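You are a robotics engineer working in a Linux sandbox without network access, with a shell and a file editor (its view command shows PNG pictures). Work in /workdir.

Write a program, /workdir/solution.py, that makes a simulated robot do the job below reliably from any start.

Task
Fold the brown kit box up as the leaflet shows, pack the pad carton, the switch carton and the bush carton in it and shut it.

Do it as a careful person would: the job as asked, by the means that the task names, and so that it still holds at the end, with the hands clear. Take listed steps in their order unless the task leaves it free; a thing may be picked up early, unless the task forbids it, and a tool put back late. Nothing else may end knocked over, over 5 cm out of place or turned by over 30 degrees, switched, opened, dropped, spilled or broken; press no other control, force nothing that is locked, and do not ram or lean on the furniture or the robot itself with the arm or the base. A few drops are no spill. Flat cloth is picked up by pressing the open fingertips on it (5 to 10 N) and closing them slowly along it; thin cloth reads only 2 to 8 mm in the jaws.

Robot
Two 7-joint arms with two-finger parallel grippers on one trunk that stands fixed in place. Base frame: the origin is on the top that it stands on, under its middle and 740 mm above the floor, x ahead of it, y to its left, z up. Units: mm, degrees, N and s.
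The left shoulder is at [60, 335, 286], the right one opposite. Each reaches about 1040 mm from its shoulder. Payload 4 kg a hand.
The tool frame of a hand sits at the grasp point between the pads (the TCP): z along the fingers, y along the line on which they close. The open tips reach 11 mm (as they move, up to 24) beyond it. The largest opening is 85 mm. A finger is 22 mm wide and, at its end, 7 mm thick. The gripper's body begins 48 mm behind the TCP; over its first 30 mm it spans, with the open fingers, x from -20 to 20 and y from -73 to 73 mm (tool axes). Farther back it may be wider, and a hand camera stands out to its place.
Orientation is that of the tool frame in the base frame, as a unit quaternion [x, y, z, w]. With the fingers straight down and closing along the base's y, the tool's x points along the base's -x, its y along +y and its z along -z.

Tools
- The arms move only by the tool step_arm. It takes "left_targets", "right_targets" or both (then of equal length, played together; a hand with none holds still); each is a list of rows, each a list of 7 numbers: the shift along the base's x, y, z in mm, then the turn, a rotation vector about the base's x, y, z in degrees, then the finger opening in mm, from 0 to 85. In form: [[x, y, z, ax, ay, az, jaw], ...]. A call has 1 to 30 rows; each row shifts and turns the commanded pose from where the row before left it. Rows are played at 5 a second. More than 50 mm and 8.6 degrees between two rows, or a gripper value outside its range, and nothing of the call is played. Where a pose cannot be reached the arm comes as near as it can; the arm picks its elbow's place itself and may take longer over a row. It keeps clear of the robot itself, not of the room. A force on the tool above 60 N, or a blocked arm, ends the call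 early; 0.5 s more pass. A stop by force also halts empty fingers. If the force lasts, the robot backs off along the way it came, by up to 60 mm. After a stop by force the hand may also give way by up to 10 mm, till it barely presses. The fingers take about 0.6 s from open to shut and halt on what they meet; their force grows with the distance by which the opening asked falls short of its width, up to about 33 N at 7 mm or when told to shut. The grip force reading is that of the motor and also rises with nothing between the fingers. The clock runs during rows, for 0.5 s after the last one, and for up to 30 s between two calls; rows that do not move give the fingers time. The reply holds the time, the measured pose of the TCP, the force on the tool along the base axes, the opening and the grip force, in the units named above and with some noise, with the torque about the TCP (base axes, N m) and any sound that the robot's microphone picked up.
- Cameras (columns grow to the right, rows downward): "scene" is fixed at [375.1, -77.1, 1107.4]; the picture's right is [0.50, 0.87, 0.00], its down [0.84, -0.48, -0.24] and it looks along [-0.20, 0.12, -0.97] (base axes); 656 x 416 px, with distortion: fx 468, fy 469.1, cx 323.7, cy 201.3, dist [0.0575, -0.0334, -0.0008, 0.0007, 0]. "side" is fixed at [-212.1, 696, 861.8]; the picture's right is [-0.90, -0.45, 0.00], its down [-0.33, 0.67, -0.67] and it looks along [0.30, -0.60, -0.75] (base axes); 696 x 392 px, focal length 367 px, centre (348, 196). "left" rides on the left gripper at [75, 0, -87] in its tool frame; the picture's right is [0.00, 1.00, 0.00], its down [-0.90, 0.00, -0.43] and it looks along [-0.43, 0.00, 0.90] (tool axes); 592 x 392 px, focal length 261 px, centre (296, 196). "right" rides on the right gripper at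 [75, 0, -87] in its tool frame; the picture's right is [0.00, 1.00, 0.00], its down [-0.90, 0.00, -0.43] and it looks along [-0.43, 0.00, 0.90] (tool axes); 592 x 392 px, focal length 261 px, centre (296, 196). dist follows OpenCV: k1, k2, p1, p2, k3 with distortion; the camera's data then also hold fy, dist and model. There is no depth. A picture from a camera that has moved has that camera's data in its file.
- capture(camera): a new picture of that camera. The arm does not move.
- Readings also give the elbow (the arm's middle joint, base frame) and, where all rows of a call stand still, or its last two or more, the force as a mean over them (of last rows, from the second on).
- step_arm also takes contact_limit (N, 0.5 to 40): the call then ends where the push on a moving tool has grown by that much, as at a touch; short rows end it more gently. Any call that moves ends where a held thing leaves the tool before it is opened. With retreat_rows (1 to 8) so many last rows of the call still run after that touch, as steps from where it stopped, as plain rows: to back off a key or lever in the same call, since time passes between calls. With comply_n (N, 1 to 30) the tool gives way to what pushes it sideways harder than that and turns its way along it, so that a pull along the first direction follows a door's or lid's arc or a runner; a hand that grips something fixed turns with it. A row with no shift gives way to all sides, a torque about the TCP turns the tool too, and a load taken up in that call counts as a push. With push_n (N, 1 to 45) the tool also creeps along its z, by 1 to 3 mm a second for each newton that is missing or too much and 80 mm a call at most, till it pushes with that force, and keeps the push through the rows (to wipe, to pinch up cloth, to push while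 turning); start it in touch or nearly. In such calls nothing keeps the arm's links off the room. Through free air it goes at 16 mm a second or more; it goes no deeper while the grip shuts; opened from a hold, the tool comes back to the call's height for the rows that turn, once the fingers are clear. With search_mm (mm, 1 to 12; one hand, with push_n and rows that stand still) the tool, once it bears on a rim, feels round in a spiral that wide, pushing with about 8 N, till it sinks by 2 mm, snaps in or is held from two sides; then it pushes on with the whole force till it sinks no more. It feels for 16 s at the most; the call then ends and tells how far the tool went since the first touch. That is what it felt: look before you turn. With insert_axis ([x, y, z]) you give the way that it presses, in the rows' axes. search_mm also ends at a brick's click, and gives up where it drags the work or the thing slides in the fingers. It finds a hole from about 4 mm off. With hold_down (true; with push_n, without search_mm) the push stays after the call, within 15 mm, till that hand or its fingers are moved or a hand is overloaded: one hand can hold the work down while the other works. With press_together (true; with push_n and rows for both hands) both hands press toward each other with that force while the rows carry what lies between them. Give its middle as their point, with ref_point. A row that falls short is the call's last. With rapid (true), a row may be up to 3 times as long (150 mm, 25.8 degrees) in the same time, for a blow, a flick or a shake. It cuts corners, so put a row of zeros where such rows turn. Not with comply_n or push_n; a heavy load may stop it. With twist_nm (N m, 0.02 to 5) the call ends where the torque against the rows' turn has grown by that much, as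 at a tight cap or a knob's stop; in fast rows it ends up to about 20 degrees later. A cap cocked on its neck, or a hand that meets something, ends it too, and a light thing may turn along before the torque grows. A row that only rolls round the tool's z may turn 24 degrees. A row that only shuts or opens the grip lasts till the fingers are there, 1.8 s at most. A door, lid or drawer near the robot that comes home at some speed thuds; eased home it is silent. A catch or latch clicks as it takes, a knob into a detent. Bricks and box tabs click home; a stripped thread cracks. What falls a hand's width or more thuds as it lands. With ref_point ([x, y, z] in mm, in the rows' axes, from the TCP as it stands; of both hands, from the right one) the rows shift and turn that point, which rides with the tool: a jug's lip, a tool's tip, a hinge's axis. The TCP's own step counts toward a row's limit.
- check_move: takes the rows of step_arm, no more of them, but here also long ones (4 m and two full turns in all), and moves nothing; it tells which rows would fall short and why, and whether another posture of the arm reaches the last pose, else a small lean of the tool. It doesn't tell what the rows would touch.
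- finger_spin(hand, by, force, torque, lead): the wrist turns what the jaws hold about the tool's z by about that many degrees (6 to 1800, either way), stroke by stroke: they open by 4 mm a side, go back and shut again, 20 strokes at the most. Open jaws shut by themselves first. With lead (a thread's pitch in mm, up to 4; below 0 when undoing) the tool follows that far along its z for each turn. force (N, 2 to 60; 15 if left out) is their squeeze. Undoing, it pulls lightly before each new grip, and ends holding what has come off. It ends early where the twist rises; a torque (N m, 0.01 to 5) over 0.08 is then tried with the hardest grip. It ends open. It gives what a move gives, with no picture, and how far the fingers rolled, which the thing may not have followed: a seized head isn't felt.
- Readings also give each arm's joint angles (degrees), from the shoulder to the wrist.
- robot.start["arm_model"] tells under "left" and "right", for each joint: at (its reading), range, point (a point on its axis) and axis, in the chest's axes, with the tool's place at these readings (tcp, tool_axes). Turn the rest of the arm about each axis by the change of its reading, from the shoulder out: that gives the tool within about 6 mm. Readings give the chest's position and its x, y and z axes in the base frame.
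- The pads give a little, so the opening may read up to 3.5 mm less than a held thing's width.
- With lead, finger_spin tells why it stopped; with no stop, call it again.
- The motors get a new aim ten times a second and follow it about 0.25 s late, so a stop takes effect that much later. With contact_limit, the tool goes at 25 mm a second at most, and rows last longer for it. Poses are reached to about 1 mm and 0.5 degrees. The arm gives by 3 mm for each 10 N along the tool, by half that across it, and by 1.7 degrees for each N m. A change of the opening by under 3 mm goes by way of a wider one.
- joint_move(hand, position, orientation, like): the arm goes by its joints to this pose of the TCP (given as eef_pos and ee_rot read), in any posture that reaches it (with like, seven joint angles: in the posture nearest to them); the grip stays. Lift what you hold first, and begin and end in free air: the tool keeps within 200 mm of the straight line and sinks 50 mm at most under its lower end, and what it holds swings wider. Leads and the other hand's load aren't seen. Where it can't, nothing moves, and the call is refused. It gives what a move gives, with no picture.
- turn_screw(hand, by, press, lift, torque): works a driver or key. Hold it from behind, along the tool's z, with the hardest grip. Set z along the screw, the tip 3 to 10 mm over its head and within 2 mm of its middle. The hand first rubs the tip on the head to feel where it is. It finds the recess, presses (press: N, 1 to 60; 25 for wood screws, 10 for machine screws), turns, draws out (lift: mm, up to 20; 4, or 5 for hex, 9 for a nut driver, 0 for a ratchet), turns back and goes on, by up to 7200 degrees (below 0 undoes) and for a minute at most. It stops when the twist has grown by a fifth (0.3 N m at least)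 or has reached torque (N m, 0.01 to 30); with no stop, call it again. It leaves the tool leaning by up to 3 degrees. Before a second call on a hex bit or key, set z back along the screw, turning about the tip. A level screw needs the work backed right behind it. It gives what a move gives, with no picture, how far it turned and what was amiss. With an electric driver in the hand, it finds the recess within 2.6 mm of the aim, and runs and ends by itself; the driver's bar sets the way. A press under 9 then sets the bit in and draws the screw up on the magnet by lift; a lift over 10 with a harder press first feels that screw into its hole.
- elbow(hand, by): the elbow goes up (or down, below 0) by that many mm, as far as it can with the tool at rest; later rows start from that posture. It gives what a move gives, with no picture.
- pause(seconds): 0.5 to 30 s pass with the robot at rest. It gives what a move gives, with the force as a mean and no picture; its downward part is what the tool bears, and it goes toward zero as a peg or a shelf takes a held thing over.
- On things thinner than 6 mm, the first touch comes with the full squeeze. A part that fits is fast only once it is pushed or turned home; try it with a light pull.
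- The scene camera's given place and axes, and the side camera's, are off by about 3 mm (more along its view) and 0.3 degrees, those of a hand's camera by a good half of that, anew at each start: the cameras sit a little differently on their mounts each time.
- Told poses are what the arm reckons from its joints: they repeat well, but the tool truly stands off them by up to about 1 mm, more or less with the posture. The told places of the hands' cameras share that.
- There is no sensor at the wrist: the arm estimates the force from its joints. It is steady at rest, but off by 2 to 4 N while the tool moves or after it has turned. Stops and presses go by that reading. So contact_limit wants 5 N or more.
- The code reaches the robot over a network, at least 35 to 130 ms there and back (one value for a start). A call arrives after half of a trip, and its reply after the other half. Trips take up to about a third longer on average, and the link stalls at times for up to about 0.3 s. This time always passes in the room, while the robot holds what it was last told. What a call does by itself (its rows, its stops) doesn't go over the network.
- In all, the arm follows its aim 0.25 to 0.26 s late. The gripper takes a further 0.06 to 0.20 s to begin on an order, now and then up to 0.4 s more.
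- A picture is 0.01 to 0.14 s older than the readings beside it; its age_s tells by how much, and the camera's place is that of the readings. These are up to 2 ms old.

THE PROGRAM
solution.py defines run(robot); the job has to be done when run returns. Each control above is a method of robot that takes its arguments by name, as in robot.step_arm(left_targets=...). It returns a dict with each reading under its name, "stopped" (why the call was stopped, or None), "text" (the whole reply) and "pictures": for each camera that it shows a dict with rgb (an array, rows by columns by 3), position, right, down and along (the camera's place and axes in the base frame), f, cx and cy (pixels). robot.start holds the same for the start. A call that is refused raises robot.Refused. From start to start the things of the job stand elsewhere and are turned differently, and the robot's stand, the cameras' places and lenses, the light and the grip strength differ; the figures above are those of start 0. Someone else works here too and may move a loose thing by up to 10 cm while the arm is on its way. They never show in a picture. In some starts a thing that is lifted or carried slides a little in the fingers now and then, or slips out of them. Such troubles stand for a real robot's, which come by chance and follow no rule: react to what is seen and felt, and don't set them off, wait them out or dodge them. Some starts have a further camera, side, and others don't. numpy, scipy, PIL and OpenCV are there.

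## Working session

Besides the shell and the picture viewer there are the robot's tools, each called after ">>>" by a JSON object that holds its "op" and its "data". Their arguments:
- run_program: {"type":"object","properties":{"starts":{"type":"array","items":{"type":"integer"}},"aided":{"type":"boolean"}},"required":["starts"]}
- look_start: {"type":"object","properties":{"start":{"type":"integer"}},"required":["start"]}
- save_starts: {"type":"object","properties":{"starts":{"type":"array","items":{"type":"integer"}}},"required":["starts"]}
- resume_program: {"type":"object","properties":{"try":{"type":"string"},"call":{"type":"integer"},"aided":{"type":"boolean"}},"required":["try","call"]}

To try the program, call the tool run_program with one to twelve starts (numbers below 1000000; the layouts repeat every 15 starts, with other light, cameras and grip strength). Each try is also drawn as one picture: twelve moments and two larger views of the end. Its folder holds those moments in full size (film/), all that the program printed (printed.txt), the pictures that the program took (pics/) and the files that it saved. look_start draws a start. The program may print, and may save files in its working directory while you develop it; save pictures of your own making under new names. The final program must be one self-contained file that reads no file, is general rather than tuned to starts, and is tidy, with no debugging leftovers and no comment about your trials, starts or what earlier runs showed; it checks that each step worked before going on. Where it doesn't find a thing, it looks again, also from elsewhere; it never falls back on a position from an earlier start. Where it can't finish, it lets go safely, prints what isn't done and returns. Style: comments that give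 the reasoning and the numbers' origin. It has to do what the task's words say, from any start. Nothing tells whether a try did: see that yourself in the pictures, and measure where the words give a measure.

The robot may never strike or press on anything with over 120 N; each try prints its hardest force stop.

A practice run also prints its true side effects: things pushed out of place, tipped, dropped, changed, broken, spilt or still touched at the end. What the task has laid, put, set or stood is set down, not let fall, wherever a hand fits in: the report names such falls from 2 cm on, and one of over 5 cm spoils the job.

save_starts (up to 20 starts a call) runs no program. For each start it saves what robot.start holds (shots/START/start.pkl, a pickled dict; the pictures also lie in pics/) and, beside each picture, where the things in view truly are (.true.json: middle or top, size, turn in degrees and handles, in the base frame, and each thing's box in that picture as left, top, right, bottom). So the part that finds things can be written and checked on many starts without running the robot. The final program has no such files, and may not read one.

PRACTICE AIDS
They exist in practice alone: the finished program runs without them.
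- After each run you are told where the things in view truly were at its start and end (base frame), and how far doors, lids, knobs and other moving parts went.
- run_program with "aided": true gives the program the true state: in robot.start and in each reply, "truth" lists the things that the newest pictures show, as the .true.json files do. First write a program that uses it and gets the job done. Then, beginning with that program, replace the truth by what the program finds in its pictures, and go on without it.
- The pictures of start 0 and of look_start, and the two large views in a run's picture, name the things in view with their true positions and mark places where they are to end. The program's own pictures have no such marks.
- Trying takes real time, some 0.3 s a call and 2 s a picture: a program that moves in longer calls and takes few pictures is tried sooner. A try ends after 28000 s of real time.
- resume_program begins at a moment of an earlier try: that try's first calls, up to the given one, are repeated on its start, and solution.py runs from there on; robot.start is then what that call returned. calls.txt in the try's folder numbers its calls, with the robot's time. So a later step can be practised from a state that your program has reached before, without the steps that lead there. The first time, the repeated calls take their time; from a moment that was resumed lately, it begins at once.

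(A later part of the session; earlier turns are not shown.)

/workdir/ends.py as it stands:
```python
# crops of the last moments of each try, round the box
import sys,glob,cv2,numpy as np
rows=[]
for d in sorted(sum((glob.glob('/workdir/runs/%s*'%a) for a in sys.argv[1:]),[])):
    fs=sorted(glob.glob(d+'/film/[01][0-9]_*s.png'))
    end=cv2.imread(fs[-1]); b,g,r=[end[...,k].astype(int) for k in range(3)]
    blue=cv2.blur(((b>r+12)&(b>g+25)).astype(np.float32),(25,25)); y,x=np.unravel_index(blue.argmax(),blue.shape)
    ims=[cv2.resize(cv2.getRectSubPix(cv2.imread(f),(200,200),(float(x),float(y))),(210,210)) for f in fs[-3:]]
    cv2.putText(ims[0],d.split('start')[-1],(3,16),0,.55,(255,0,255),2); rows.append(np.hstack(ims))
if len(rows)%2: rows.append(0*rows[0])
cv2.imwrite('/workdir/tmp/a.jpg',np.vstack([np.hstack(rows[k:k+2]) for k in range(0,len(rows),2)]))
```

>>> {"op": "run_program", "data": {"starts": [136,137,138,139,140,141,142,143,144,145,148,149]}}

```text
start 136: the program ran to its end; ended at 861 s after 563 calls; force stops 0; side effects: none; picture: runs/059_start136/film.png
truly, at the start (base frame, mm): brown kit box middle [284.0, 333.0, 2.0], turned 122.0 degrees; pad carton middle [409.0, 574.0, 10.0], turned 24.0 degrees; brown kit box inside top [283.0, 332.0, 3.0], turned 122.0 degrees; switch carton middle [563.0, 561.0, 13.0], turned 6.0 degrees; bush carton middle [322.0, 637.0, 10.0], turned -12.0 degrees; leaflet middle [483.0, 116.0, 133.0], turned -148.0 degrees; brown kit box inner wall middle [431.0, 424.0, 2.0], turned to -0.0 degrees (shut 90.0, open 0.0); brown kit box wall top middle [406.0, 408.0, 2.0], turned to -0.0 degrees (shut 90.0, open 0.0); brown kit box front wall middle [381.0, 393.0, 2.0], turned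 to -0.0 degrees (shut 90.0, open 0.0); brown kit box right front ear middle [315.0, 497.0, 2.0], turned to -0.0 degrees (shut 90.0, open 0.0); brown kit box left back ear middle [254.0, 169.0, 2.0], turned to 0.0 degrees (shut 90.0, open 0.0); brown kit box left side middle [349.0, 228.0, 2.0], turned to 0.0 degrees (shut 90.0, open 0.0); brown kit box left front ear middle [445.0, 288.0, 2.0], turned to -0.0 degrees (shut 90.0, open 0.0); brown kit box right side middle [220.0, 438.0, 2.0], turned to 0.0 degrees (shut 90.0, open 0.0); brown kit box left lid wing middle [153.0, 119.0, 2.0], turned to 0.0 degrees (shut 90.0, open 0.0); brown kit box back wall middle [188.0, 273.0, 2.0], turned to -0.0 degrees (shut 90.0, open 0.0)
truly, at the end (base frame, mm): brown kit box inside top [266.0, 362.0, 3.0], turned 9.0 degrees; leaflet middle [483.0, 116.0, 133.0], turned -148.0 degrees; brown kit box right back ear middle [320.0, 453.0, 28.0], turned to 89.5 degrees (shut 90.0, open 0.0); brown kit box right lid wing middle [355.0, 378.0, 32.0], turned to 93.5 degrees (shut 90.0, open 0.0); brown kit box right side middle [362.0, 375.0, 28.0], turned to 89.8 degrees (shut 90.0, open 0.0); brown kit box back wall middle [253.0, 447.0, 28.0], turned to 87.7 degrees (shut 90.0, open 0.0); brown kit box lid middle [265.0, 368.0, 52.0], turned to 93.7 degrees (shut 90.0, open 0.0); brown kit box wall top middle [279.0, 278.0, 55.0], turned to 86.9 degrees (shut 90.0, open 0.0); brown kit box right front ear middle [345.0, 288.0, 28.0], turned to 89.6 degrees (shut 90.0, open 0.0); brown kit box front wall middle [279.0, 275.0, 28.0], turned to 89.5 degrees (shut 90.0, open 0.0); brown kit box inner wall middle [278.0, 282.0, 29.0], turned to 92.3 degrees (shut 90.0, open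 0.0); brown kit box lid flap middle [277.0, 286.0, 28.0], turned to 86.1 degrees (shut 90.0, open 0.0); brown kit box left lid wing middle [176.0, 351.0, 32.0], turned to 92.8 degrees (shut 90.0, open 0.0); brown kit box left side middle [171.0, 346.0, 28.0], turned to 89.7 degrees (shut 90.0, open 0.0)
truly, parts that move: brown kit box inner wall turns from 90 (shut) to 0 (open) degrees: -0 at the start, -0 to 125.8 on the way, 92.3 at the end; brown kit box wall top turns from 90 (shut) to 0 (open) degrees: -0 at the start, -0 to 91.1 on the way, 86.9 at the end; brown kit box front wall turns from 90 (shut) to 0 (open) degrees: -0 at the start, -0.1 to 90.6 on the way, 89.5 at the end; brown kit box right front ear turns from 90 (shut) to 0 (open) degrees: -0 at the start, -59.6 to 146.4 on the way, 89.6 at the end; brown kit box left back ear turns from 90 (shut) to 0 (open) degrees: 0 at the start, -68.1 to 148.5 on the way, 89.5 at the end; brown kit box left side turns from 90 (shut) to 0 (open) degrees: 0 at the start, 0 to 157.8 on the way, 89.7 at the end; brown kit box left front ear turns from 90 (shut) to 0 (open) degrees: -0 at the start, -68.1 to 143.1 on the way, 89.6 at the end; brown kit box right side turns from 90 (shut) to 0 (open) degrees: 0 at the start, 0 to 155.2 on the way, 89.8 at the end
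Trying again, as the switch carton or the box isn't where it was.
The box is folded, packed and shut.

start 137: the program ran to its end; ended at 1093 s after 641 calls; force stops 0; side effects: none; picture: runs/059_start137/film.png
truly, at the start (base frame, mm): brown kit box middle [145.0, -140.0, 2.0], turned 2.0 degrees; pad carton middle [35.0, -564.0, 10.0], turned 75.0 degrees; brown kit box inside top [145.0, -138.0, 3.0], turned 2.0 degrees; switch carton middle [180.0, -418.0, 13.0], turned -165.0 degrees; bush carton middle [178.0, -551.0, 10.0], turned 155.0 degrees; brown kit box right back ear middle [265.0, -24.0, 2.0], turned to 0.0 degrees (shut 90.0, open 0.0); brown kit box right side middle [268.0, -137.0, 2.0], turned to 0.0 degrees (shut 90.0, open 0.0)
truly, at the end (base frame, mm): brown kit box middle [115.0, -132.0, 2.0], turned -58.0 degrees
truly, parts that move: brown kit box right back ear turns from 90 (shut) to 0 (open) degrees: 0 at the start, -66.1 to 155.7 on the way, 89.5 at the end; brown kit box right side turns from 90 (shut) to 0 (open) degrees: 0 at the start, 0 to 157.2 on the way, 89.6 at the end; brown kit box right front ear turns from 90 (shut) to 0 (open) degrees: -0 at the start, -66.1 to 144.6 on the way, 89.6 at the end; brown kit box front wall turns from 90 (shut) to 0 (open) degrees: -0 at the start, -0.1 to 90.6 on the way, 89.5 at the end; brown kit box wall top turns from 90 (shut) to 0 (open) degrees: -0 at the start, -0 to 90.2 on the way, 86.6 at the end; brown kit box back wall turns from 90 (shut) to 0 (open) degrees: -0 at the start, -0.4 to 90.5 on the way, 87.7 at the end; brown kit box inner wall turns from 90 (shut) to 0 (open) degrees: -0 at the start, -0 to 124.1 on the way, 92.6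 at the end; brown kit box right lid wing turns from 90 (shut) to 0 (open) degrees: 0 at the start, 0 to 165 on the way, 95.7 at the end
Trying again, as the bush carton didn't get to its place.
The box is folded, packed and shut.

start 138: the simulator could not run this start; take another

start 139: the program ran to its end; ended at 895 s after 567 calls; force stops 0; side effects: none; picture: runs/059_start139/film.png
truly, at the start (base frame, mm): brown kit box middle [264.0, 379.0, 2.0], turned 112.0 degrees; pad carton middle [474.0, 504.0, 10.0], turned 115.0 degrees; brown kit box inside top [263.0, 378.0, 3.0], turned 112.0 degrees; switch carton middle [526.0, 617.0, 13.0], turned 127.0 degrees; bush carton middle [427.0, 650.0, 10.0], turned -18.0 degrees; leaflet middle [483.0, 125.0, 133.0], turned -148.0 degrees; brown kit box right front ear middle [322.0, 536.0, 2.0], turned to -0.0 degrees (shut 90.0, open 0.0); brown kit box inner wall middle [424.0, 445.0, 2.0], turned to -0.0 degrees (shut 90.0, open 0.0); brown kit box wall top middle [397.0, 434.0, 2.0], turned to -0.0 degrees (shut 90.0, open 0.0); brown kit box front wall middle [369.0, 422.0, 2.0], turned to -0.0 degrees (shut 90.0, open 0.0); brown kit box right side middle [218.0, 493.0, 2.0], turned to 0.0 degrees (shut 90.0, open 0.0); brown kit box left side middle [311.0, 265.0, 2.0], turned to 0.0 degrees (shut 90.0, open 0.0); brown kit box left front ear middle [415.0, 308.0, 2.0], turned to -0.0 degrees (shut 90.0, open 0.0); brown kit box left back ear middle [207.0, 223.0, 2.0], turned to 0.0 degrees (shut 90.0, open 0.0)
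truly, at the end (base frame, mm): brown kit box middle [279.0, 381.0, 2.0], turned 12.0 degrees; brown kit box inside top [278.0, 383.0, 3.0], turned 12.0 degrees; leaflet middle [483.0, 125.0, 133.0], turned -148.0 degrees; brown kit box right back ear middle [328.0, 477.0, 28.0], turned to 89.5 degrees (shut 90.0, open 0.0); brown kit box right lid wing middle [367.0, 404.0, 32.0], turned to 93.5 degrees (shut 90.0, open 0.0); brown kit box back wall middle [261.0, 467.0, 28.0], turned to 87.7 degrees (shut 90.0, open 0.0); brown kit box right side middle [373.0, 401.0, 28.0], turned to 89.7 degrees (shut 90.0, open 0.0); brown kit box lid middle [277.0, 388.0, 53.0], turned to 93.4 degrees (shut 90.0, open 0.0); brown kit box wall top middle [295.0, 299.0, 55.0], turned to 88.1 degrees (shut 90.0, open 0.0); brown kit box right front ear middle [361.0, 313.0, 28.0], turned to 89.6 degrees (shut 90.0, open 0.0); brown kit box front wall middle [296.0, 296.0, 28.0], turned to 89.5 degrees (shut 90.0, open 0.0); brown kit box lid flap middle [294.0, 308.0, 29.0], turned to 86.3 degrees (shut 90.0, open 0.0); brown kit box inner wall middle [295.0, 303.0, 29.0], turned to 91.1 degrees (shut 90.0, open 0.0); brown kit box left lid wing middle [189.0, 367.0, 32.0], turned to 93.5 degrees (shut 90.0, open 0.0); brown kit box left side middle [184.0, 362.0, 28.0], turned to 89.9 degrees (shut 90.0, open 0.0)
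truly, parts that move: brown kit box right front ear turns from 90 (shut) to 0 (open) degrees: -0 at the start, -68.2 to 144.3 on the way, 89.6 at the end; brown kit box inner wall turns from 90 (shut) to 0 (open) degrees: -0 at the start, -0 to 124.9 on the way, 91.1 at the end; brown kit box wall top turns from 90 (shut) to 0 (open) degrees: -0 at the start, -0 to 91.3 on the way, 88.1 at the end; brown kit box front wall turns from 90 (shut) to 0 (open) degrees: -0 at the start, -0.1 to 90.6 on the way, 89.5 at the end; brown kit box right side turns from 90 (shut) to 0 (open) degrees: 0 at the start, 0 to 157.8 on the way, 89.7 at the end; brown kit box left side turns from 90 (shut) to 0 (open) degrees: 0 at the start, 0 to 157.5 on the way, 89.9 at the end; brown kit box left front ear turns from 90 (shut) to 0 (open) degrees: -0 at the start, -66.9 to 143.3 on the way, 89.6 at the end; brown kit box left back ear turns from 90 (shut) to 0 (open) degrees: 0 at the start, -66.8 to 151.3 on the way, 89.5 at the end
The box is folded, packed and shut.

start 140: the program ran to its end; ended at 1020 s after 625 calls; force stops 0; side effects: none; picture: runs/059_start140/film.png
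truly, at the start (base frame, mm): brown kit box middle [260.0, 400.0, 2.0], turned 152.0 degrees; pad carton middle [543.0, 404.0, 10.0], turned 116.0 degrees; brown kit box inside top [259.0, 399.0, 3.0], turned 152.0 degrees; switch carton middle [492.0, 511.0, 13.0], turned -149.0 degrees; bush carton middle [467.0, 696.0, 10.0], turned -20.0 degrees; leaflet middle [401.0, 95.0, 133.0], turned -131.0 degrees; brown kit box inner wall middle [342.0, 552.0, 2.0], turned to -0.0 degrees (shut 90.0, open 0.0); brown kit box wall top middle [328.0, 526.0, 2.0], turned to -0.0 degrees (shut 90.0, open 0.0); brown kit box left lid wing middle [252.0, 149.0, 2.0], turned to 0.0 degrees (shut 90.0, open 0.0); brown kit box front wall middle [314.0, 500.0, 2.0], turned to -0.0 degrees (shut 90.0, open 0.0); brown kit box left front ear middle [422.0, 441.0, 2.0], turned to -0.0 degrees (shut 90.0, open 0.0); brown kit box left back ear middle [314.0, 243.0, 2.0], turned to 0.0 degrees (shut 90.0, open 0.0); brown kit box left side middle [368.0, 342.0, 2.0], turned to 0.0 degrees (shut 90.0, open 0.0); brown kit box right front ear middle [205.0, 558.0, 2.0], turned to -0.0 degrees (shut 90.0, open 0.0); brown kit box lid middle [154.0, 206.0, 2.0], turned to 0.0 degrees (shut 90.0, open 0.0); brown kit box right side middle [151.0, 459.0, 2.0], turned to 0.0 degrees (shut 90.0, open 0.0)
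truly, at the end (base frame, mm): brown kit box inside top [269.0, 340.0, 3.0], turned -1.0 degrees; leaflet middle [401.0, 95.0, 133.0], turned -131.0 degrees; brown kit box right back ear middle [337.0, 420.0, 28.0], turned to 89.5 degrees (shut 90.0, open 0.0); brown kit box back wall middle [270.0, 426.0, 28.0], turned to 87.7 degrees (shut 90.0, open 0.0); brown kit box wall top middle [267.0, 254.0, 55.0], turned to 89.2 degrees (shut 90.0, open 0.0); brown kit box lid middle [269.0, 345.0, 53.0], turned to 93.1 degrees (shut 90.0, open 0.0); brown kit box right lid wing middle [359.0, 341.0, 33.0], turned to 94.8 degrees (shut 90.0, open 0.0); brown kit box right side middle [365.0, 337.0, 28.0], turned to 89.8 degrees (shut 90.0, open 0.0); brown kit box front wall middle [267.0, 251.0, 28.0], turned to 89.5 degrees (shut 90.0, open 0.0); brown kit box inner wall middle [267.0, 258.0, 29.0], turned to 90.0 degrees (shut 90.0, open 0.0); brown kit box lid flap middle [268.0, 263.0, 30.0], turned to 86.7 degrees (shut 90.0, open 0.0); brown kit box left lid wing middle [178.0, 343.0, 33.0], turned to 92.8 degrees (shut 90.0, open 0.0); brown kit box left side middle [172.0, 339.0, 28.0], turned to 89.4 degrees (shut 90.0, open 0.0)
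truly, parts that move: brown kit box inner wall turns from 90 (shut) to 0 (open) degrees: -0 at the start, -0 to 121.5 on the way, 90 at the end; brown kit box wall top turns from 90 (shut) to 0 (open) degrees: -0 at the start, -0 to 91.2 on the way, 89.2 at the end; brown kit box left lid wing turns from 90 (shut) to 0 (open) degrees: 0 at the start, 0 to 160.6 on the way, 92.8 at the end; brown kit box front wall turns from 90 (shut) to 0 (open) degrees: -0 at the start, -0.1 to 90.6 on the way, 89.5 at the end; brown kit box left front ear turns from 90 (shut) to 0 (open) degrees: -0 at the start, -32.9 to 143.3 on the way, 89.6 at the end; brown kit box left back ear turns from 90 (shut) to 0 (open) degrees: 0 at the start, -32.8 to 151.8 on the way, 89.5 at the end; brown kit box left side turns from 90 (shut) to 0 (open) degrees: 0 at the start, 0 to 148.2 on the way, 89.4 at the end; brown kit box right front ear turns from 90 (shut) to 0 (open) degrees: -0 at the start, -68.4 to 147.8 on the way, 89.6 at the end
Trying again, as the switch carton didn't get to its place.
The box is folded, packed and shut.

start 141: the program ran to its end; ended at 1041 s after 662 calls; force stops 0; side effects: none; picture: runs/059_start141/film.png
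truly, at the start (base frame, mm): brown kit box middle [269.0, 377.0, 2.0], turned 132.0 degrees; pad carton middle [588.0, 507.0, 10.0], turned -103.0 degrees; brown kit box inside top [268.0, 376.0, 3.0], turned 132.0 degrees; switch carton middle [375.0, 617.0, 13.0], turned 118.0 degrees; bush carton middle [484.0, 543.0, 10.0], turned -132.0 degrees; leaflet middle [383.0, 61.0, 133.0], turned -156.0 degrees; brown kit box inner wall middle [397.0, 493.0, 2.0], turned to -0.0 degrees (shut 90.0, open 0.0); brown kit box wall top middle [375.0, 473.0, 2.0], turned to -0.0 degrees (shut 90.0, open 0.0); brown kit box front wall middle [353.0, 453.0, 2.0], turned to -0.0 degrees (shut 90.0, open 0.0); brown kit box left back ear middle [268.0, 210.0, 2.0], turned to 0.0 degrees (shut 90.0, open 0.0); brown kit box left side middle [352.0, 286.0, 2.0], turned to 0.0 degrees (shut 90.0, open 0.0); brown kit box right front ear middle [270.0, 544.0, 2.0], turned to -0.0 degrees (shut 90.0, open 0.0); brown kit box left front ear middle [435.0, 361.0, 2.0], turned to -0.0 degrees (shut 90.0, open 0.0); brown kit box left lid wing middle [178.0, 143.0, 2.0], turned to 0.0 degrees (shut 90.0, open 0.0); brown kit box right side middle [187.0, 469.0, 2.0], turned to 0.0 degrees (shut 90.0, open 0.0); brown kit box back wall middle [185.0, 301.0, 2.0], turned to -0.0 degrees (shut 90.0, open 0.0)
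truly, at the end (base frame, mm): brown kit box middle [256.0, 282.0, 2.0], turned -36.0 degrees; brown kit box wall top middle [207.0, 214.0, 55.0], turned to 87.8 degrees (shut 90.0, open 0.0); brown kit box front wall middle [205.0, 212.0, 28.0], turned to 89.5 degrees (shut 90.0, open 0.0); brown kit box inner wall middle [209.0, 217.0, 29.0], turned to 91.4 degrees (shut 90.0, open 0.0); brown kit box lid flap middle [212.0, 221.0, 28.0], turned to 86.1 degrees (shut 90.0, open 0.0); brown kit box right front ear middle [262.0, 175.0, 28.0], turned to 89.6 degrees (shut 90.0, open 0.0); brown kit box lid middle [260.0, 288.0, 52.0], turned to 93.7 degrees (shut 90.0, open 0.0); brown kit box left lid wing middle [185.0, 339.0, 32.0], turned to 93.3 degrees (shut 90.0, open 0.0); brown kit box left side middle [178.0, 339.0, 28.0], turned to 89.5 degrees (shut 90.0, open 0.0); brown kit box right lid wing middle [332.0, 232.0, 32.0], turned to 94.8 degrees (shut 90.0, open 0.0); brown kit box right side middle [334.0, 225.0, 28.0], turned to 89.9 degrees (shut 90.0, open 0.0); leaflet middle [383.0, 61.0, 133.0], turned -156.0 degrees; brown kit box back wall middle [307.0, 353.0, 28.0], turned to 87.7 degrees (shut 90.0, open 0.0); brown kit box right back ear middle [360.0, 310.0, 28.0], turned to 89.5 degrees (shut 90.0, open 0.0)
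truly, parts that move: brown kit box inner wall turns from 90 (shut) to 0 (open) degrees: -0 at the start, -0 to 124.9 on the way, 91.4 at the end; brown kit box wall top turns from 90 (shut) to 0 (open) degrees: -0 at the start, -0 to 91 on the way, 87.8 at the end; brown kit box front wall turns from 90 (shut) to 0 (open) degrees: -0 at the start, -0.1 to 90.6 on the way, 89.5 at the end; brown kit box left back ear turns from 90 (shut) to 0 (open) degrees: 0 at the start, -57.2 to 148.7 on the way, 89.5 at the end; brown kit box left side turns from 90 (shut) to 0 (open) degrees: 0 at the start, 0 to 154.6 on the way, 89.5 at the end; brown kit box right front ear turns from 90 (shut) to 0 (open) degrees: -0 at the start, -61 to 145.6 on the way, 89.6 at the end; brown kit box left front ear turns from 90 (shut) to 0 (open) degrees: -0 at the start, -57.2 to 143.7 on the way, 89.6 at the end; brown kit box left lid wing turns from 90 (shut) to 0 (open) degrees: 0 at the start, 0 to 160.9 on the way, 93.3 at the end
Trying again, as the pad carton didn't get to its place.
The box is folded, packed and shut.

start 142: the program ran to its end; ended at 859 s after 553 calls; force stops 0; side effects: none; picture: runs/059_start142/film.png
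truly, at the start (base frame, mm): brown kit box middle [300.0, 343.0, 2.0], turned 154.0 degrees; pad carton middle [535.0, 515.0, 10.0], turned -132.0 degrees; brown kit box inside top [300.0, 342.0, 3.0], turned 154.0 degrees; switch carton middle [350.0, 633.0, 13.0], turned -20.0 degrees; bush carton middle [431.0, 579.0, 10.0], turned -130.0 degrees; leaflet middle [503.0, 133.0, 133.0], turned -126.0 degrees; brown kit box left lid wing middle [302.0, 92.0, 2.0], turned to 0.0 degrees (shut 90.0, open 0.0); brown kit box left back ear middle [361.0, 188.0, 2.0], turned to 0.0 degrees (shut 90.0, open 0.0); brown kit box inner wall middle [377.0, 498.0, 2.0], turned to -0.0 degrees (shut 90.0, open 0.0); brown kit box lid middle [202.0, 145.0, 2.0], turned to 0.0 degrees (shut 90.0, open 0.0); brown kit box wall top middle [364.0, 472.0, 2.0], turned to -0.0 degrees (shut 90.0, open 0.0); brown kit box lid flap middle [156.0, 52.0, 2.0], turned to 0.0 degrees (shut 90.0, open 0.0); brown kit box front wall middle [351.0, 445.0, 2.0], turned to -0.0 degrees (shut 90.0, open 0.0); brown kit box back wall middle [250.0, 242.0, 2.0], turned to -0.0 degrees (shut 90.0, open 0.0); brown kit box right front ear middle [240.0, 499.0, 2.0], turned to -0.0 degrees (shut 90.0, open 0.0); brown kit box left side middle [411.0, 289.0, 2.0], turned to 0.0 degrees (shut 90.0, open 0.0)
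truly, at the end (base frame, mm): brown kit box inside top [281.0, 327.0, 3.0], turned 20.0 degrees; leaflet middle [503.0, 133.0, 133.0], turned -126.0 degrees; brown kit box wall top middle [311.0, 247.0, 55.0], turned to 88.5 degrees (shut 90.0, open 0.0); brown kit box front wall middle [312.0, 244.0, 28.0], turned to 89.5 degrees (shut 90.0, open 0.0); brown kit box inner wall middle [309.0, 250.0, 29.0], turned to 90.7 degrees (shut 90.0, open 0.0); brown kit box lid flap middle [308.0, 254.0, 31.0], turned to 87.0 degrees (shut 90.0, open 0.0); brown kit box right side middle [372.0, 359.0, 28.0], turned to 89.9 degrees (shut 90.0, open 0.0); brown kit box back wall middle [251.0, 407.0, 28.0], turned to 87.6 degrees (shut 90.0, open 0.0); brown kit box lid middle [279.0, 332.0, 54.0], turned to 92.7 degrees (shut 90.0, open 0.0); brown kit box left lid wing middle [195.0, 297.0, 33.0], turned to 93.6 degrees (shut 90.0, open 0.0); brown kit box left side middle [191.0, 291.0, 28.0], turned to 89.7 degrees (shut 90.0, open 0.0)
truly, parts that move: brown kit box left lid wing turns from 90 (shut) to 0 (open) degrees: 0 at the start, 0 to 161.8 on the way, 93.6 at the end; brown kit box left back ear turns from 90 (shut) to 0 (open) degrees: 0 at the start, -68.4 to 150.1 on the way, 89.5 at the end; brown kit box inner wall turns from 90 (shut) to 0 (open) degrees: -0 at the start, -0 to 126 on the way, 90.7 at the end; brown kit box lid turns from 90 (shut) to 0 (open) degrees: 0 at the start, -0.9 to 92.7 on the way, 92.7 at the end; brown kit box wall top turns from 90 (shut) to 0 (open) degrees: -0 at the start, -0 to 90.7 on the way, 88.5 at the end; brown kit box lid flap turns from 90 (shut) to 0 (open) degrees: 0 at the start, -1.6 to 107.2 on the way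, 87 at the end; brown kit box front wall turns from 90 (shut) to 0 (open) degrees: -0 at the start, -0.1 to 90.6 on the way, 89.5 at the end; brown kit box back wall turns from 90 (shut) to 0 (open) degrees: -0 at the start, -0.1 to 90.5 on the way, 87.6 at the end
The box is folded, packed and shut.

start 143: the program ran to its end; ended at 1070 s after 630 calls; force stops 0; side effects: none; picture: runs/059_start143/film.png
truly, at the start (base frame, mm): brown kit box middle [190.0, 145.0, 2.0], turned -24.0 degrees; pad carton middle [162.0, -244.0, 10.0], turned 0.0 degrees; brown kit box inside top [191.0, 146.0, 3.0], turned -24.0 degrees; switch carton middle [184.0, -125.0, 13.0], turned -37.0 degrees; bush carton middle [280.0, -118.0, 10.0], turned 89.0 degrees; brown kit box right lid wing middle [384.0, 305.0, 2.0], turned to 0.0 degrees (shut 90.0, open 0.0); brown kit box right back ear middle [348.0, 198.0, 2.0], turned to 0.0 degrees (shut 90.0, open 0.0); brown kit box right side middle [303.0, 95.0, 2.0], turned to 0.0 degrees (shut 90.0, open 0.0); brown kit box lid middle [279.0, 347.0, 2.0], turned to -0.0 degrees (shut 90.0, open 0.0); brown kit box back wall middle [236.0, 248.0, 2.0], turned to -0.0 degrees (shut 90.0, open 0.0); brown kit box lid flap middle [321.0, 442.0, 2.0], turned to 0.0 degrees (shut 90.0, open 0.0); brown kit box right front ear middle [257.0, -8.0, 2.0], turned to -0.0 degrees (shut 90.0, open 0.0); brown kit box left lid wing middle [178.0, 396.0, 2.0], turned to 0.0 degrees (shut 90.0, open 0.0)
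truly, at the end (base frame, mm): brown kit box middle [199.0, 204.0, 2.0], turned -167.0 degrees; brown kit box left side middle [293.0, 226.0, 28.0], turned to 89.4 degrees (shut 90.0, open 0.0); brown kit box left lid wing middle [288.0, 220.0, 33.0], turned to 94.2 degrees (shut 90.0, open 0.0); brown kit box lid middle [200.0, 197.0, 54.0], turned to 93.0 degrees (shut 90.0, open 0.0); brown kit box back wall middle [218.0, 119.0, 28.0], turned to 87.7 degrees (shut 90.0, open 0.0); brown kit box wall top middle [180.0, 286.0, 55.0], turned to 85.2 degrees (shut 90.0, open 0.0); brown kit box inner wall middle [181.0, 282.0, 29.0], turned to 94.0 degrees (shut 90.0, open 0.0); brown kit box front wall middle [179.0, 289.0, 28.0], turned to 89.5 degrees (shut 90.0, open 0.0); brown kit box right side middle [105.0, 183.0, 28.0], turned to 89.8 degrees (shut 90.0, open 0.0)
truly, parts that move: brown kit box right lid wing turns from 90 (shut) to 0 (open) degrees: 0 at the start, 0 to 161 on the way, 93.5 at the end; brown kit box right back ear turns from 90 (shut) to 0 (open) degrees: 0 at the start, -68.8 to 149 on the way, 89.5 at the end; brown kit box right side turns from 90 (shut) to 0 (open) degrees: 0 at the start, 0 to 158 on the way, 89.8 at the end; brown kit box lid turns from 90 (shut) to 0 (open) degrees: -0 at the start, -0.8 to 93 on the way, 93 at the end; brown kit box back wall turns from 90 (shut) to 0 (open) degrees: -0 at the start, -0.2 to 90.5 on the way, 87.7 at the end; brown kit box lid flap turns from 90 (shut) to 0 (open) degrees: 0 at the start, -1 to 108.3 on the way, 86.8 at the end; brown kit box right front ear turns from 90 (shut) to 0 (open) degrees: -0 at the start, -68.9 to 148.1 on the way, 89.6 at the end; brown kit box left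 lid wing turns from 90 (shut) to 0 (open) degrees: 0 at the start, 0 to 162.8 on the way, 94.2 at the end
The box is folded, packed and shut.

start 144: the program ran to its end; ended at 979 s after 609 calls; force stops 0; side effects: none; picture: runs/059_start144/film.png
truly, at the start (base frame, mm): brown kit box middle [203.0, 127.0, 2.0], turned -9.0 degrees; pad carton middle [13.0, -109.0, 10.0], turned -87.0 degrees; brown kit box inside top [204.0, 129.0, 3.0], turned -9.0 degrees; switch carton middle [125.0, -213.0, 13.0], turned -52.0 degrees; bush carton middle [267.0, -141.0, 10.0], turned 166.0 degrees; brown kit box right side middle [325.0, 107.0, 2.0], turned to -0.0 degrees (shut 90.0, open 0.0); brown kit box right back ear middle [343.0, 218.0, 2.0], turned to 0.0 degrees (shut 90.0, open 0.0); brown kit box right front ear middle [307.0, -4.0, 2.0], turned to -0.0 degrees (shut 90.0, open 0.0); brown kit box right lid wing middle [351.0, 331.0, 2.0], turned to 0.0 degrees (shut 90.0, open 0.0); brown kit box back wall middle [222.0, 239.0, 2.0], turned to -0.0 degrees (shut 90.0, open 0.0); brown kit box front wall middle [185.0, 15.0, 2.0], turned to -0.0 degrees (shut 90.0, open 0.0); brown kit box wall top middle [180.0, -14.0, 2.0], turned to -0.0 degrees (shut 90.0, open 0.0); brown kit box inner wall middle [176.0, -43.0, 2.0], turned to -0.0 degrees (shut 90.0, open 0.0); brown kit box lid middle [239.0, 345.0, 2.0], turned to 0.0 degrees (shut 90.0, open 0.0)
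truly, at the end (base frame, mm): brown kit box middle [135.0, 114.0, 2.0], turned -120.0 degrees; brown kit box back wall middle [211.0, 70.0, 28.0], turned to 87.7 degrees (shut 90.0, open 0.0); brown kit box left lid wing middle [183.0, 190.0, 33.0], turned to 94.6 degrees (shut 90.0, open 0.0); brown kit box left side middle [183.0, 198.0, 28.0], turned to 89.4 degrees (shut 90.0, open 0.0); brown kit box lid middle [141.0, 110.0, 54.0], turned to 92.8 degrees (shut 90.0, open 0.0); brown kit box right back ear middle [174.0, 14.0, 28.0], turned to 89.5 degrees (shut 90.0, open 0.0); brown kit box right lid wing middle [94.0, 33.0, 33.0], turned to 94.9 degrees (shut 90.0, open 0.0); brown kit box right side middle [87.0, 30.0, 28.0], turned to 89.7 degrees (shut 90.0, open 0.0)
truly, parts that move: brown kit box right side turns from 90 (shut) to 0 (open) degrees: -0 at the start, -0 to 157.9 on the way, 89.7 at the end; brown kit box right back ear turns from 90 (shut) to 0 (open) degrees: 0 at the start, -68.4 to 147.7 on the way, 89.5 at the end; brown kit box right front ear turns from 90 (shut) to 0 (open) degrees: -0 at the start, -68.4 to 144.7 on the way, 89.6 at the end; brown kit box right lid wing turns from 90 (shut) to 0 (open) degrees: 0 at the start, 0 to 163.4 on the way, 94.9 at the end; brown kit box back wall turns from 90 (shut) to 0 (open) degrees: -0 at the start, -0.1 to 90.5 on the way, 87.7 at the end; brown kit box front wall turns from 90 (shut) to 0 (open) degrees: -0 at the start, -0.1 to 90.6 on the way, 89.5 at the end; brown kit box wall top turns from 90 (shut) to 0 (open) degrees: -0 at the start, -0 to 88.7 on the way, 85.7 at the end; brown kit box inner wall turns from 90 (shut) to 0 (open) degrees: -0 at the start, -0 to 121.5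 on the way, 93.5 at the end
The box is folded, packed and shut.

start 145: the program ran to its end; ended at 1252 s after 747 calls; force stops 0; side effects: none; picture: runs/059_start145/film.png
truly, at the start (base frame, mm): brown kit box middle [55.0, 159.0, 2.0], turned 3.0 degrees; pad carton middle [79.0, -111.0, 10.0], turned -3.0 degrees; brown kit box inside top [55.0, 161.0, 3.0], turned 3.0 degrees; switch carton middle [156.0, -178.0, 13.0], turned -178.0 degrees; bush carton middle [215.0, -42.0, 10.0], turned -39.0 degrees; brown kit box right back ear middle [172.0, 278.0, 2.0], turned to 0.0 degrees (shut 90.0, open 0.0); brown kit box right lid wing middle [156.0, 390.0, 2.0], turned to 0.0 degrees (shut 90.0, open 0.0); brown kit box right side middle [178.0, 166.0, 2.0], turned to 0.0 degrees (shut 90.0, open 0.0)
truly, at the end (base frame, mm): brown kit box left lid wing middle [157.0, 208.0, 33.0], turned to 93.6 degrees (shut 90.0, open 0.0); brown kit box left side middle [157.0, 215.0, 28.0], turned to 89.7 degrees (shut 90.0, open 0.0)
truly, parts that move: brown kit box right back ear turns from 90 (shut) to 0 (open) degrees: 0 at the start, -60.9 to 151.2 on the way, 89.6 at the end; brown kit box right lid wing turns from 90 (shut) to 0 (open) degrees: 0 at the start, 0 to 164.2 on the way, 95 at the end; brown kit box right side turns from 90 (shut) to 0 (open) degrees: 0 at the start, 0 to 155.6 on the way, 89.4 at the end; brown kit box left side turns from 90 (shut) to 0 (open) degrees: 0 at the start, 0 to 158.6 on the way, 89.7 at the end; brown kit box left back ear turns from 90 (shut) to 0 (open) degrees: 0 at the start, -70.5 to 149.9 on the way, 89.5 at the end; brown kit box left front ear turns from 90 (shut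) to 0 (open) degrees: -0 at the start, -70.5 to 146.5 on the way, 89.6 at the end; brown kit box left lid wing turns from 90 (shut) to 0 (open) degrees: 0 at the start, 0 to 161.3 on the way, 93.6 at the end; brown kit box back wall turns from 90 (shut) to 0 (open) degrees: -0 at the start, -0.1 to 90.5 on the way, 87.7 at the end
Trying again, as the box isn't where it was.
The box is folded, packed and shut.

start 148: the program ran to its end; ended at 965 s after 610 calls; force stops 0; side effects: none; picture: runs/059_start148/film.png
truly, at the start (base frame, mm): brown kit box middle [206.0, 135.0, 2.0], turned -12.0 degrees; pad carton middle [80.0, -203.0, 10.0], turned -146.0 degrees; brown kit box inside top [206.0, 137.0, 3.0], turned -12.0 degrees; switch carton middle [175.0, -103.0, 13.0], turned 60.0 degrees; bush carton middle [221.0, -196.0, 10.0], turned 143.0 degrees; brown kit box right side middle [326.0, 109.0, 2.0], turned to -0.0 degrees (shut 90.0, open 0.0); brown kit box right back ear middle [350.0, 219.0, 2.0], turned to 0.0 degrees (shut 90.0, open 0.0); brown kit box right front ear middle [301.0, -1.0, 2.0], turned to -0.0 degrees (shut 90.0, open 0.0); brown kit box right lid wing middle [364.0, 330.0, 2.0], turned to 0.0 degrees (shut 90.0, open 0.0); brown kit box back wall middle [230.0, 246.0, 2.0], turned to -0.0 degrees (shut 90.0, open 0.0); brown kit box front wall middle [181.0, 25.0, 2.0], turned to -0.0 degrees (shut 90.0, open 0.0); brown kit box wall top middle [175.0, -4.0, 2.0], turned to -0.0 degrees (shut 90.0, open 0.0); brown kit box lid middle [253.0, 351.0, 2.0], turned to -0.0 degrees (shut 90.0, open 0.0); brown kit box inner wall middle [168.0, -33.0, 2.0], turned to -0.0 degrees (shut 90.0, open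 0.0); brown kit box left side middle [85.0, 162.0, 2.0], turned to 0.0 degrees (shut 90.0, open 0.0)
truly, at the end (base frame, mm): brown kit box middle [140.0, 129.0, 2.0], turned -121.0 degrees; brown kit box back wall middle [215.0, 84.0, 28.0], turned to 87.7 degrees (shut 90.0, open 0.0); brown kit box left lid wing middle [189.0, 205.0, 32.0], turned to 94.8 degrees (shut 90.0, open 0.0); brown kit box left side middle [189.0, 212.0, 28.0], turned to 89.7 degrees (shut 90.0, open 0.0); brown kit box lid middle [146.0, 125.0, 53.0], turned to 93.6 degrees (shut 90.0, open 0.0); brown kit box right lid wing middle [97.0, 49.0, 32.0], turned to 95.3 degrees (shut 90.0, open 0.0); brown kit box right side middle [90.0, 46.0, 28.0], turned to 89.5 degrees (shut 90.0, open 0.0); brown kit box wall top middle [68.0, 171.0, 55.0], turned to 85.2 degrees (shut 90.0, open 0.0); brown kit box lid flap middle [75.0, 167.0, 29.0], turned to 86.2 degrees (shut 90.0, open 0.0); brown kit box inner wall middle [71.0, 169.0, 29.0], turned to 94.0 degrees (shut 90.0, open 0.0); brown kit box front wall middle [65.0, 173.0, 28.0], turned to 89.5 degrees (shut 90.0, open 0.0)
truly, parts that move: brown kit box right side turns from 90 (shut) to 0 (open) degrees: -0 at the start, -0 to 158.4 on the way, 89.5 at the end; brown kit box right back ear turns from 90 (shut) to 0 (open) degrees: 0 at the start, -69.9 to 150.1 on the way, 89.6 at the end; brown kit box right front ear turns from 90 (shut) to 0 (open) degrees: -0 at the start, -70 to 145.9 on the way, 89.6 at the end; brown kit box right lid wing turns from 90 (shut) to 0 (open) degrees: 0 at the start, 0 to 164.5 on the way, 95.3 at the end; brown kit box back wall turns from 90 (shut) to 0 (open) degrees: -0 at the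 start, -0.1 to 90.5 on the way, 87.7 at the end; brown kit box front wall turns from 90 (shut) to 0 (open) degrees: -0 at the start, -0.1 to 90.6 on the way, 89.5 at the end; brown kit box wall top turns from 90 (shut) to 0 (open) degrees: -0 at the start, -0 to 88 on the way, 85.2 at the end; brown kit box lid turns from 90 (shut) to 0 (open) degrees: -0 at the start, -0.9 to 93.6 on the way, 93.6 at the end
The box is folded, packed and shut.

start 149: the program ran to its end; ended at 979 s after 627 calls; force stops 0; side effects: none; picture: runs/059_start149/film.png
truly, at the start (base frame, mm): brown kit box middle [259.0, 337.0, 2.0], turned 135.0 degrees; pad carton middle [569.0, 566.0, 10.0], turned -11.0 degrees; brown kit box inside top [258.0, 336.0, 3.0], turned 135.0 degrees; switch carton middle [304.0, 617.0, 13.0], turned 110.0 degrees; bush carton middle [398.0, 576.0, 10.0], turned -79.0 degrees; leaflet middle [407.0, 44.0, 133.0], turned -152.0 degrees; brown kit box inner wall middle [380.0, 459.0, 2.0], turned to -0.0 degrees (shut 90.0, open 0.0); brown kit box wall top middle [360.0, 438.0, 2.0], turned to -0.0 degrees (shut 90.0, open 0.0); brown kit box right front ear middle [251.0, 503.0, 2.0], turned to -0.0 degrees (shut 90.0, open 0.0); brown kit box front wall middle [339.0, 417.0, 2.0], turned to -0.0 degrees (shut 90.0, open 0.0); brown kit box left back ear middle [267.0, 170.0, 2.0], turned to 0.0 degrees (shut 90.0, open 0.0); brown kit box left lid wing middle [180.0, 98.0, 2.0], turned to 0.0 degrees (shut 90.0, open 0.0); brown kit box left side middle [346.0, 250.0, 2.0], turned to 0.0 degrees (shut 90.0, open 0.0); brown kit box left front ear middle [425.0, 330.0, 2.0], turned to -0.0 degrees (shut 90.0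, open 0.0); brown kit box right side middle [171.0, 424.0, 2.0], turned to 0.0 degrees (shut 90.0, open 0.0); brown kit box back wall middle [179.0, 256.0, 2.0], turned to -0.0 degrees (shut 90.0, open 0.0)
truly, at the end (base frame, mm): brown kit box middle [283.0, 377.0, 2.0], turned 47.0 degrees; brown kit box inside top [281.0, 378.0, 3.0], turned 47.0 degrees; leaflet middle [407.0, 44.0, 133.0], turned -152.0 degrees; brown kit box right lid wing middle [341.0, 446.0, 32.0], turned to 93.1 degrees (shut 90.0, open 0.0); brown kit box right side middle [348.0, 448.0, 28.0], turned to 89.6 degrees (shut 90.0, open 0.0); brown kit box lid middle [277.0, 381.0, 53.0], turned to 93.5 degrees (shut 90.0, open 0.0); brown kit box back wall middle [218.0, 436.0, 28.0], turned to 87.7 degrees (shut 90.0, open 0.0); brown kit box wall top middle [344.0, 320.0, 55.0], turned to 88.1 degrees (shut 90.0, open 0.0); brown kit box lid flap middle [338.0, 326.0, 29.0], turned to 86.3 degrees (shut 90.0, open 0.0); brown kit box inner wall middle [341.0, 323.0, 29.0], turned to 91.1 degrees (shut 90.0, open 0.0); brown kit box front wall middle [346.0, 318.0, 28.0], turned to 89.5 degrees (shut 90.0, open 0.0); brown kit box left side middle [217.0, 305.0, 28.0], turned to 89.5 degrees (shut 90.0, open 0.0); brown kit box left lid wing middle [218.0, 313.0, 32.0], turned to 93.3 degrees (shut 90.0, open 0.0)
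truly, parts that move: brown kit box inner wall turns from 90 (shut) to 0 (open) degrees: -0 at the start, -0 to 124.2 on the way, 91.1 at the end; brown kit box wall top turns from 90 (shut) to 0 (open) degrees: -0 at the start, -0 to 91.2 on the way, 88.1 at the end; brown kit box right front ear turns from 90 (shut) to 0 (open) degrees: -0 at the start, -65.8 to 145.3 on the way, 89.6 at the end; brown kit box front wall turns from 90 (shut) to 0 (open) degrees: -0 at the start, -0.1 to 90.6 on the way, 89.5 at the end; brown kit box left back ear turns from 90 (shut) to 0 (open) degrees: 0 at the start, -64 to 151.6 on the way, 89.5 at the end; brown kit box left lid wing turns from 90 (shut) to 0 (open) degrees: 0 at the start, 0 to 160.8 on the way, 93.3 at the end; brown kit box left side turns from 90 (shut) to 0 (open) degrees: 0 at the start, 0 to 156.6 on the way, 89.5 at the end; brown kit box left front ear turns from 90 (shut) to 0 (open) degrees: -0 at the start, -64 to 144.7 on the way, 89.6 at the end
The box is folded, packed and shut.
```

```bash
cd /workdir && cp solution.py tmp/final_059.py && sed -i 's/blue=cv2.blur(((b>r+12)&(b>g+25)).astype(np.float32),(25,25))/blue=cv2.blur(((b>r+12)\&(b>g+25)).astype(np.float32),(25,25))*cv2.blur(((r>b+35)).astype(np.float32),(45,45))/' ends.py && ./py ends.py 059; ls runs/059_start145/pics | tail -30
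```

```text
721_right.json
721_right.png
722_left.json
722_left.png
723_side.json
723_side.png
731_scene.json
731_scene.png
732_right.json
732_right.png
733_left.json
733_left.png
734_side.json
734_side.png
742_scene.json
742_scene.png
743_right.json
743_right.png
744_left.json
744_left.png
745_side.json
745_side.png
762_scene.json
762_scene.png
763_right.json
763_right.png
764_left.json
764_left.png
765_side.json
765_side.png
```

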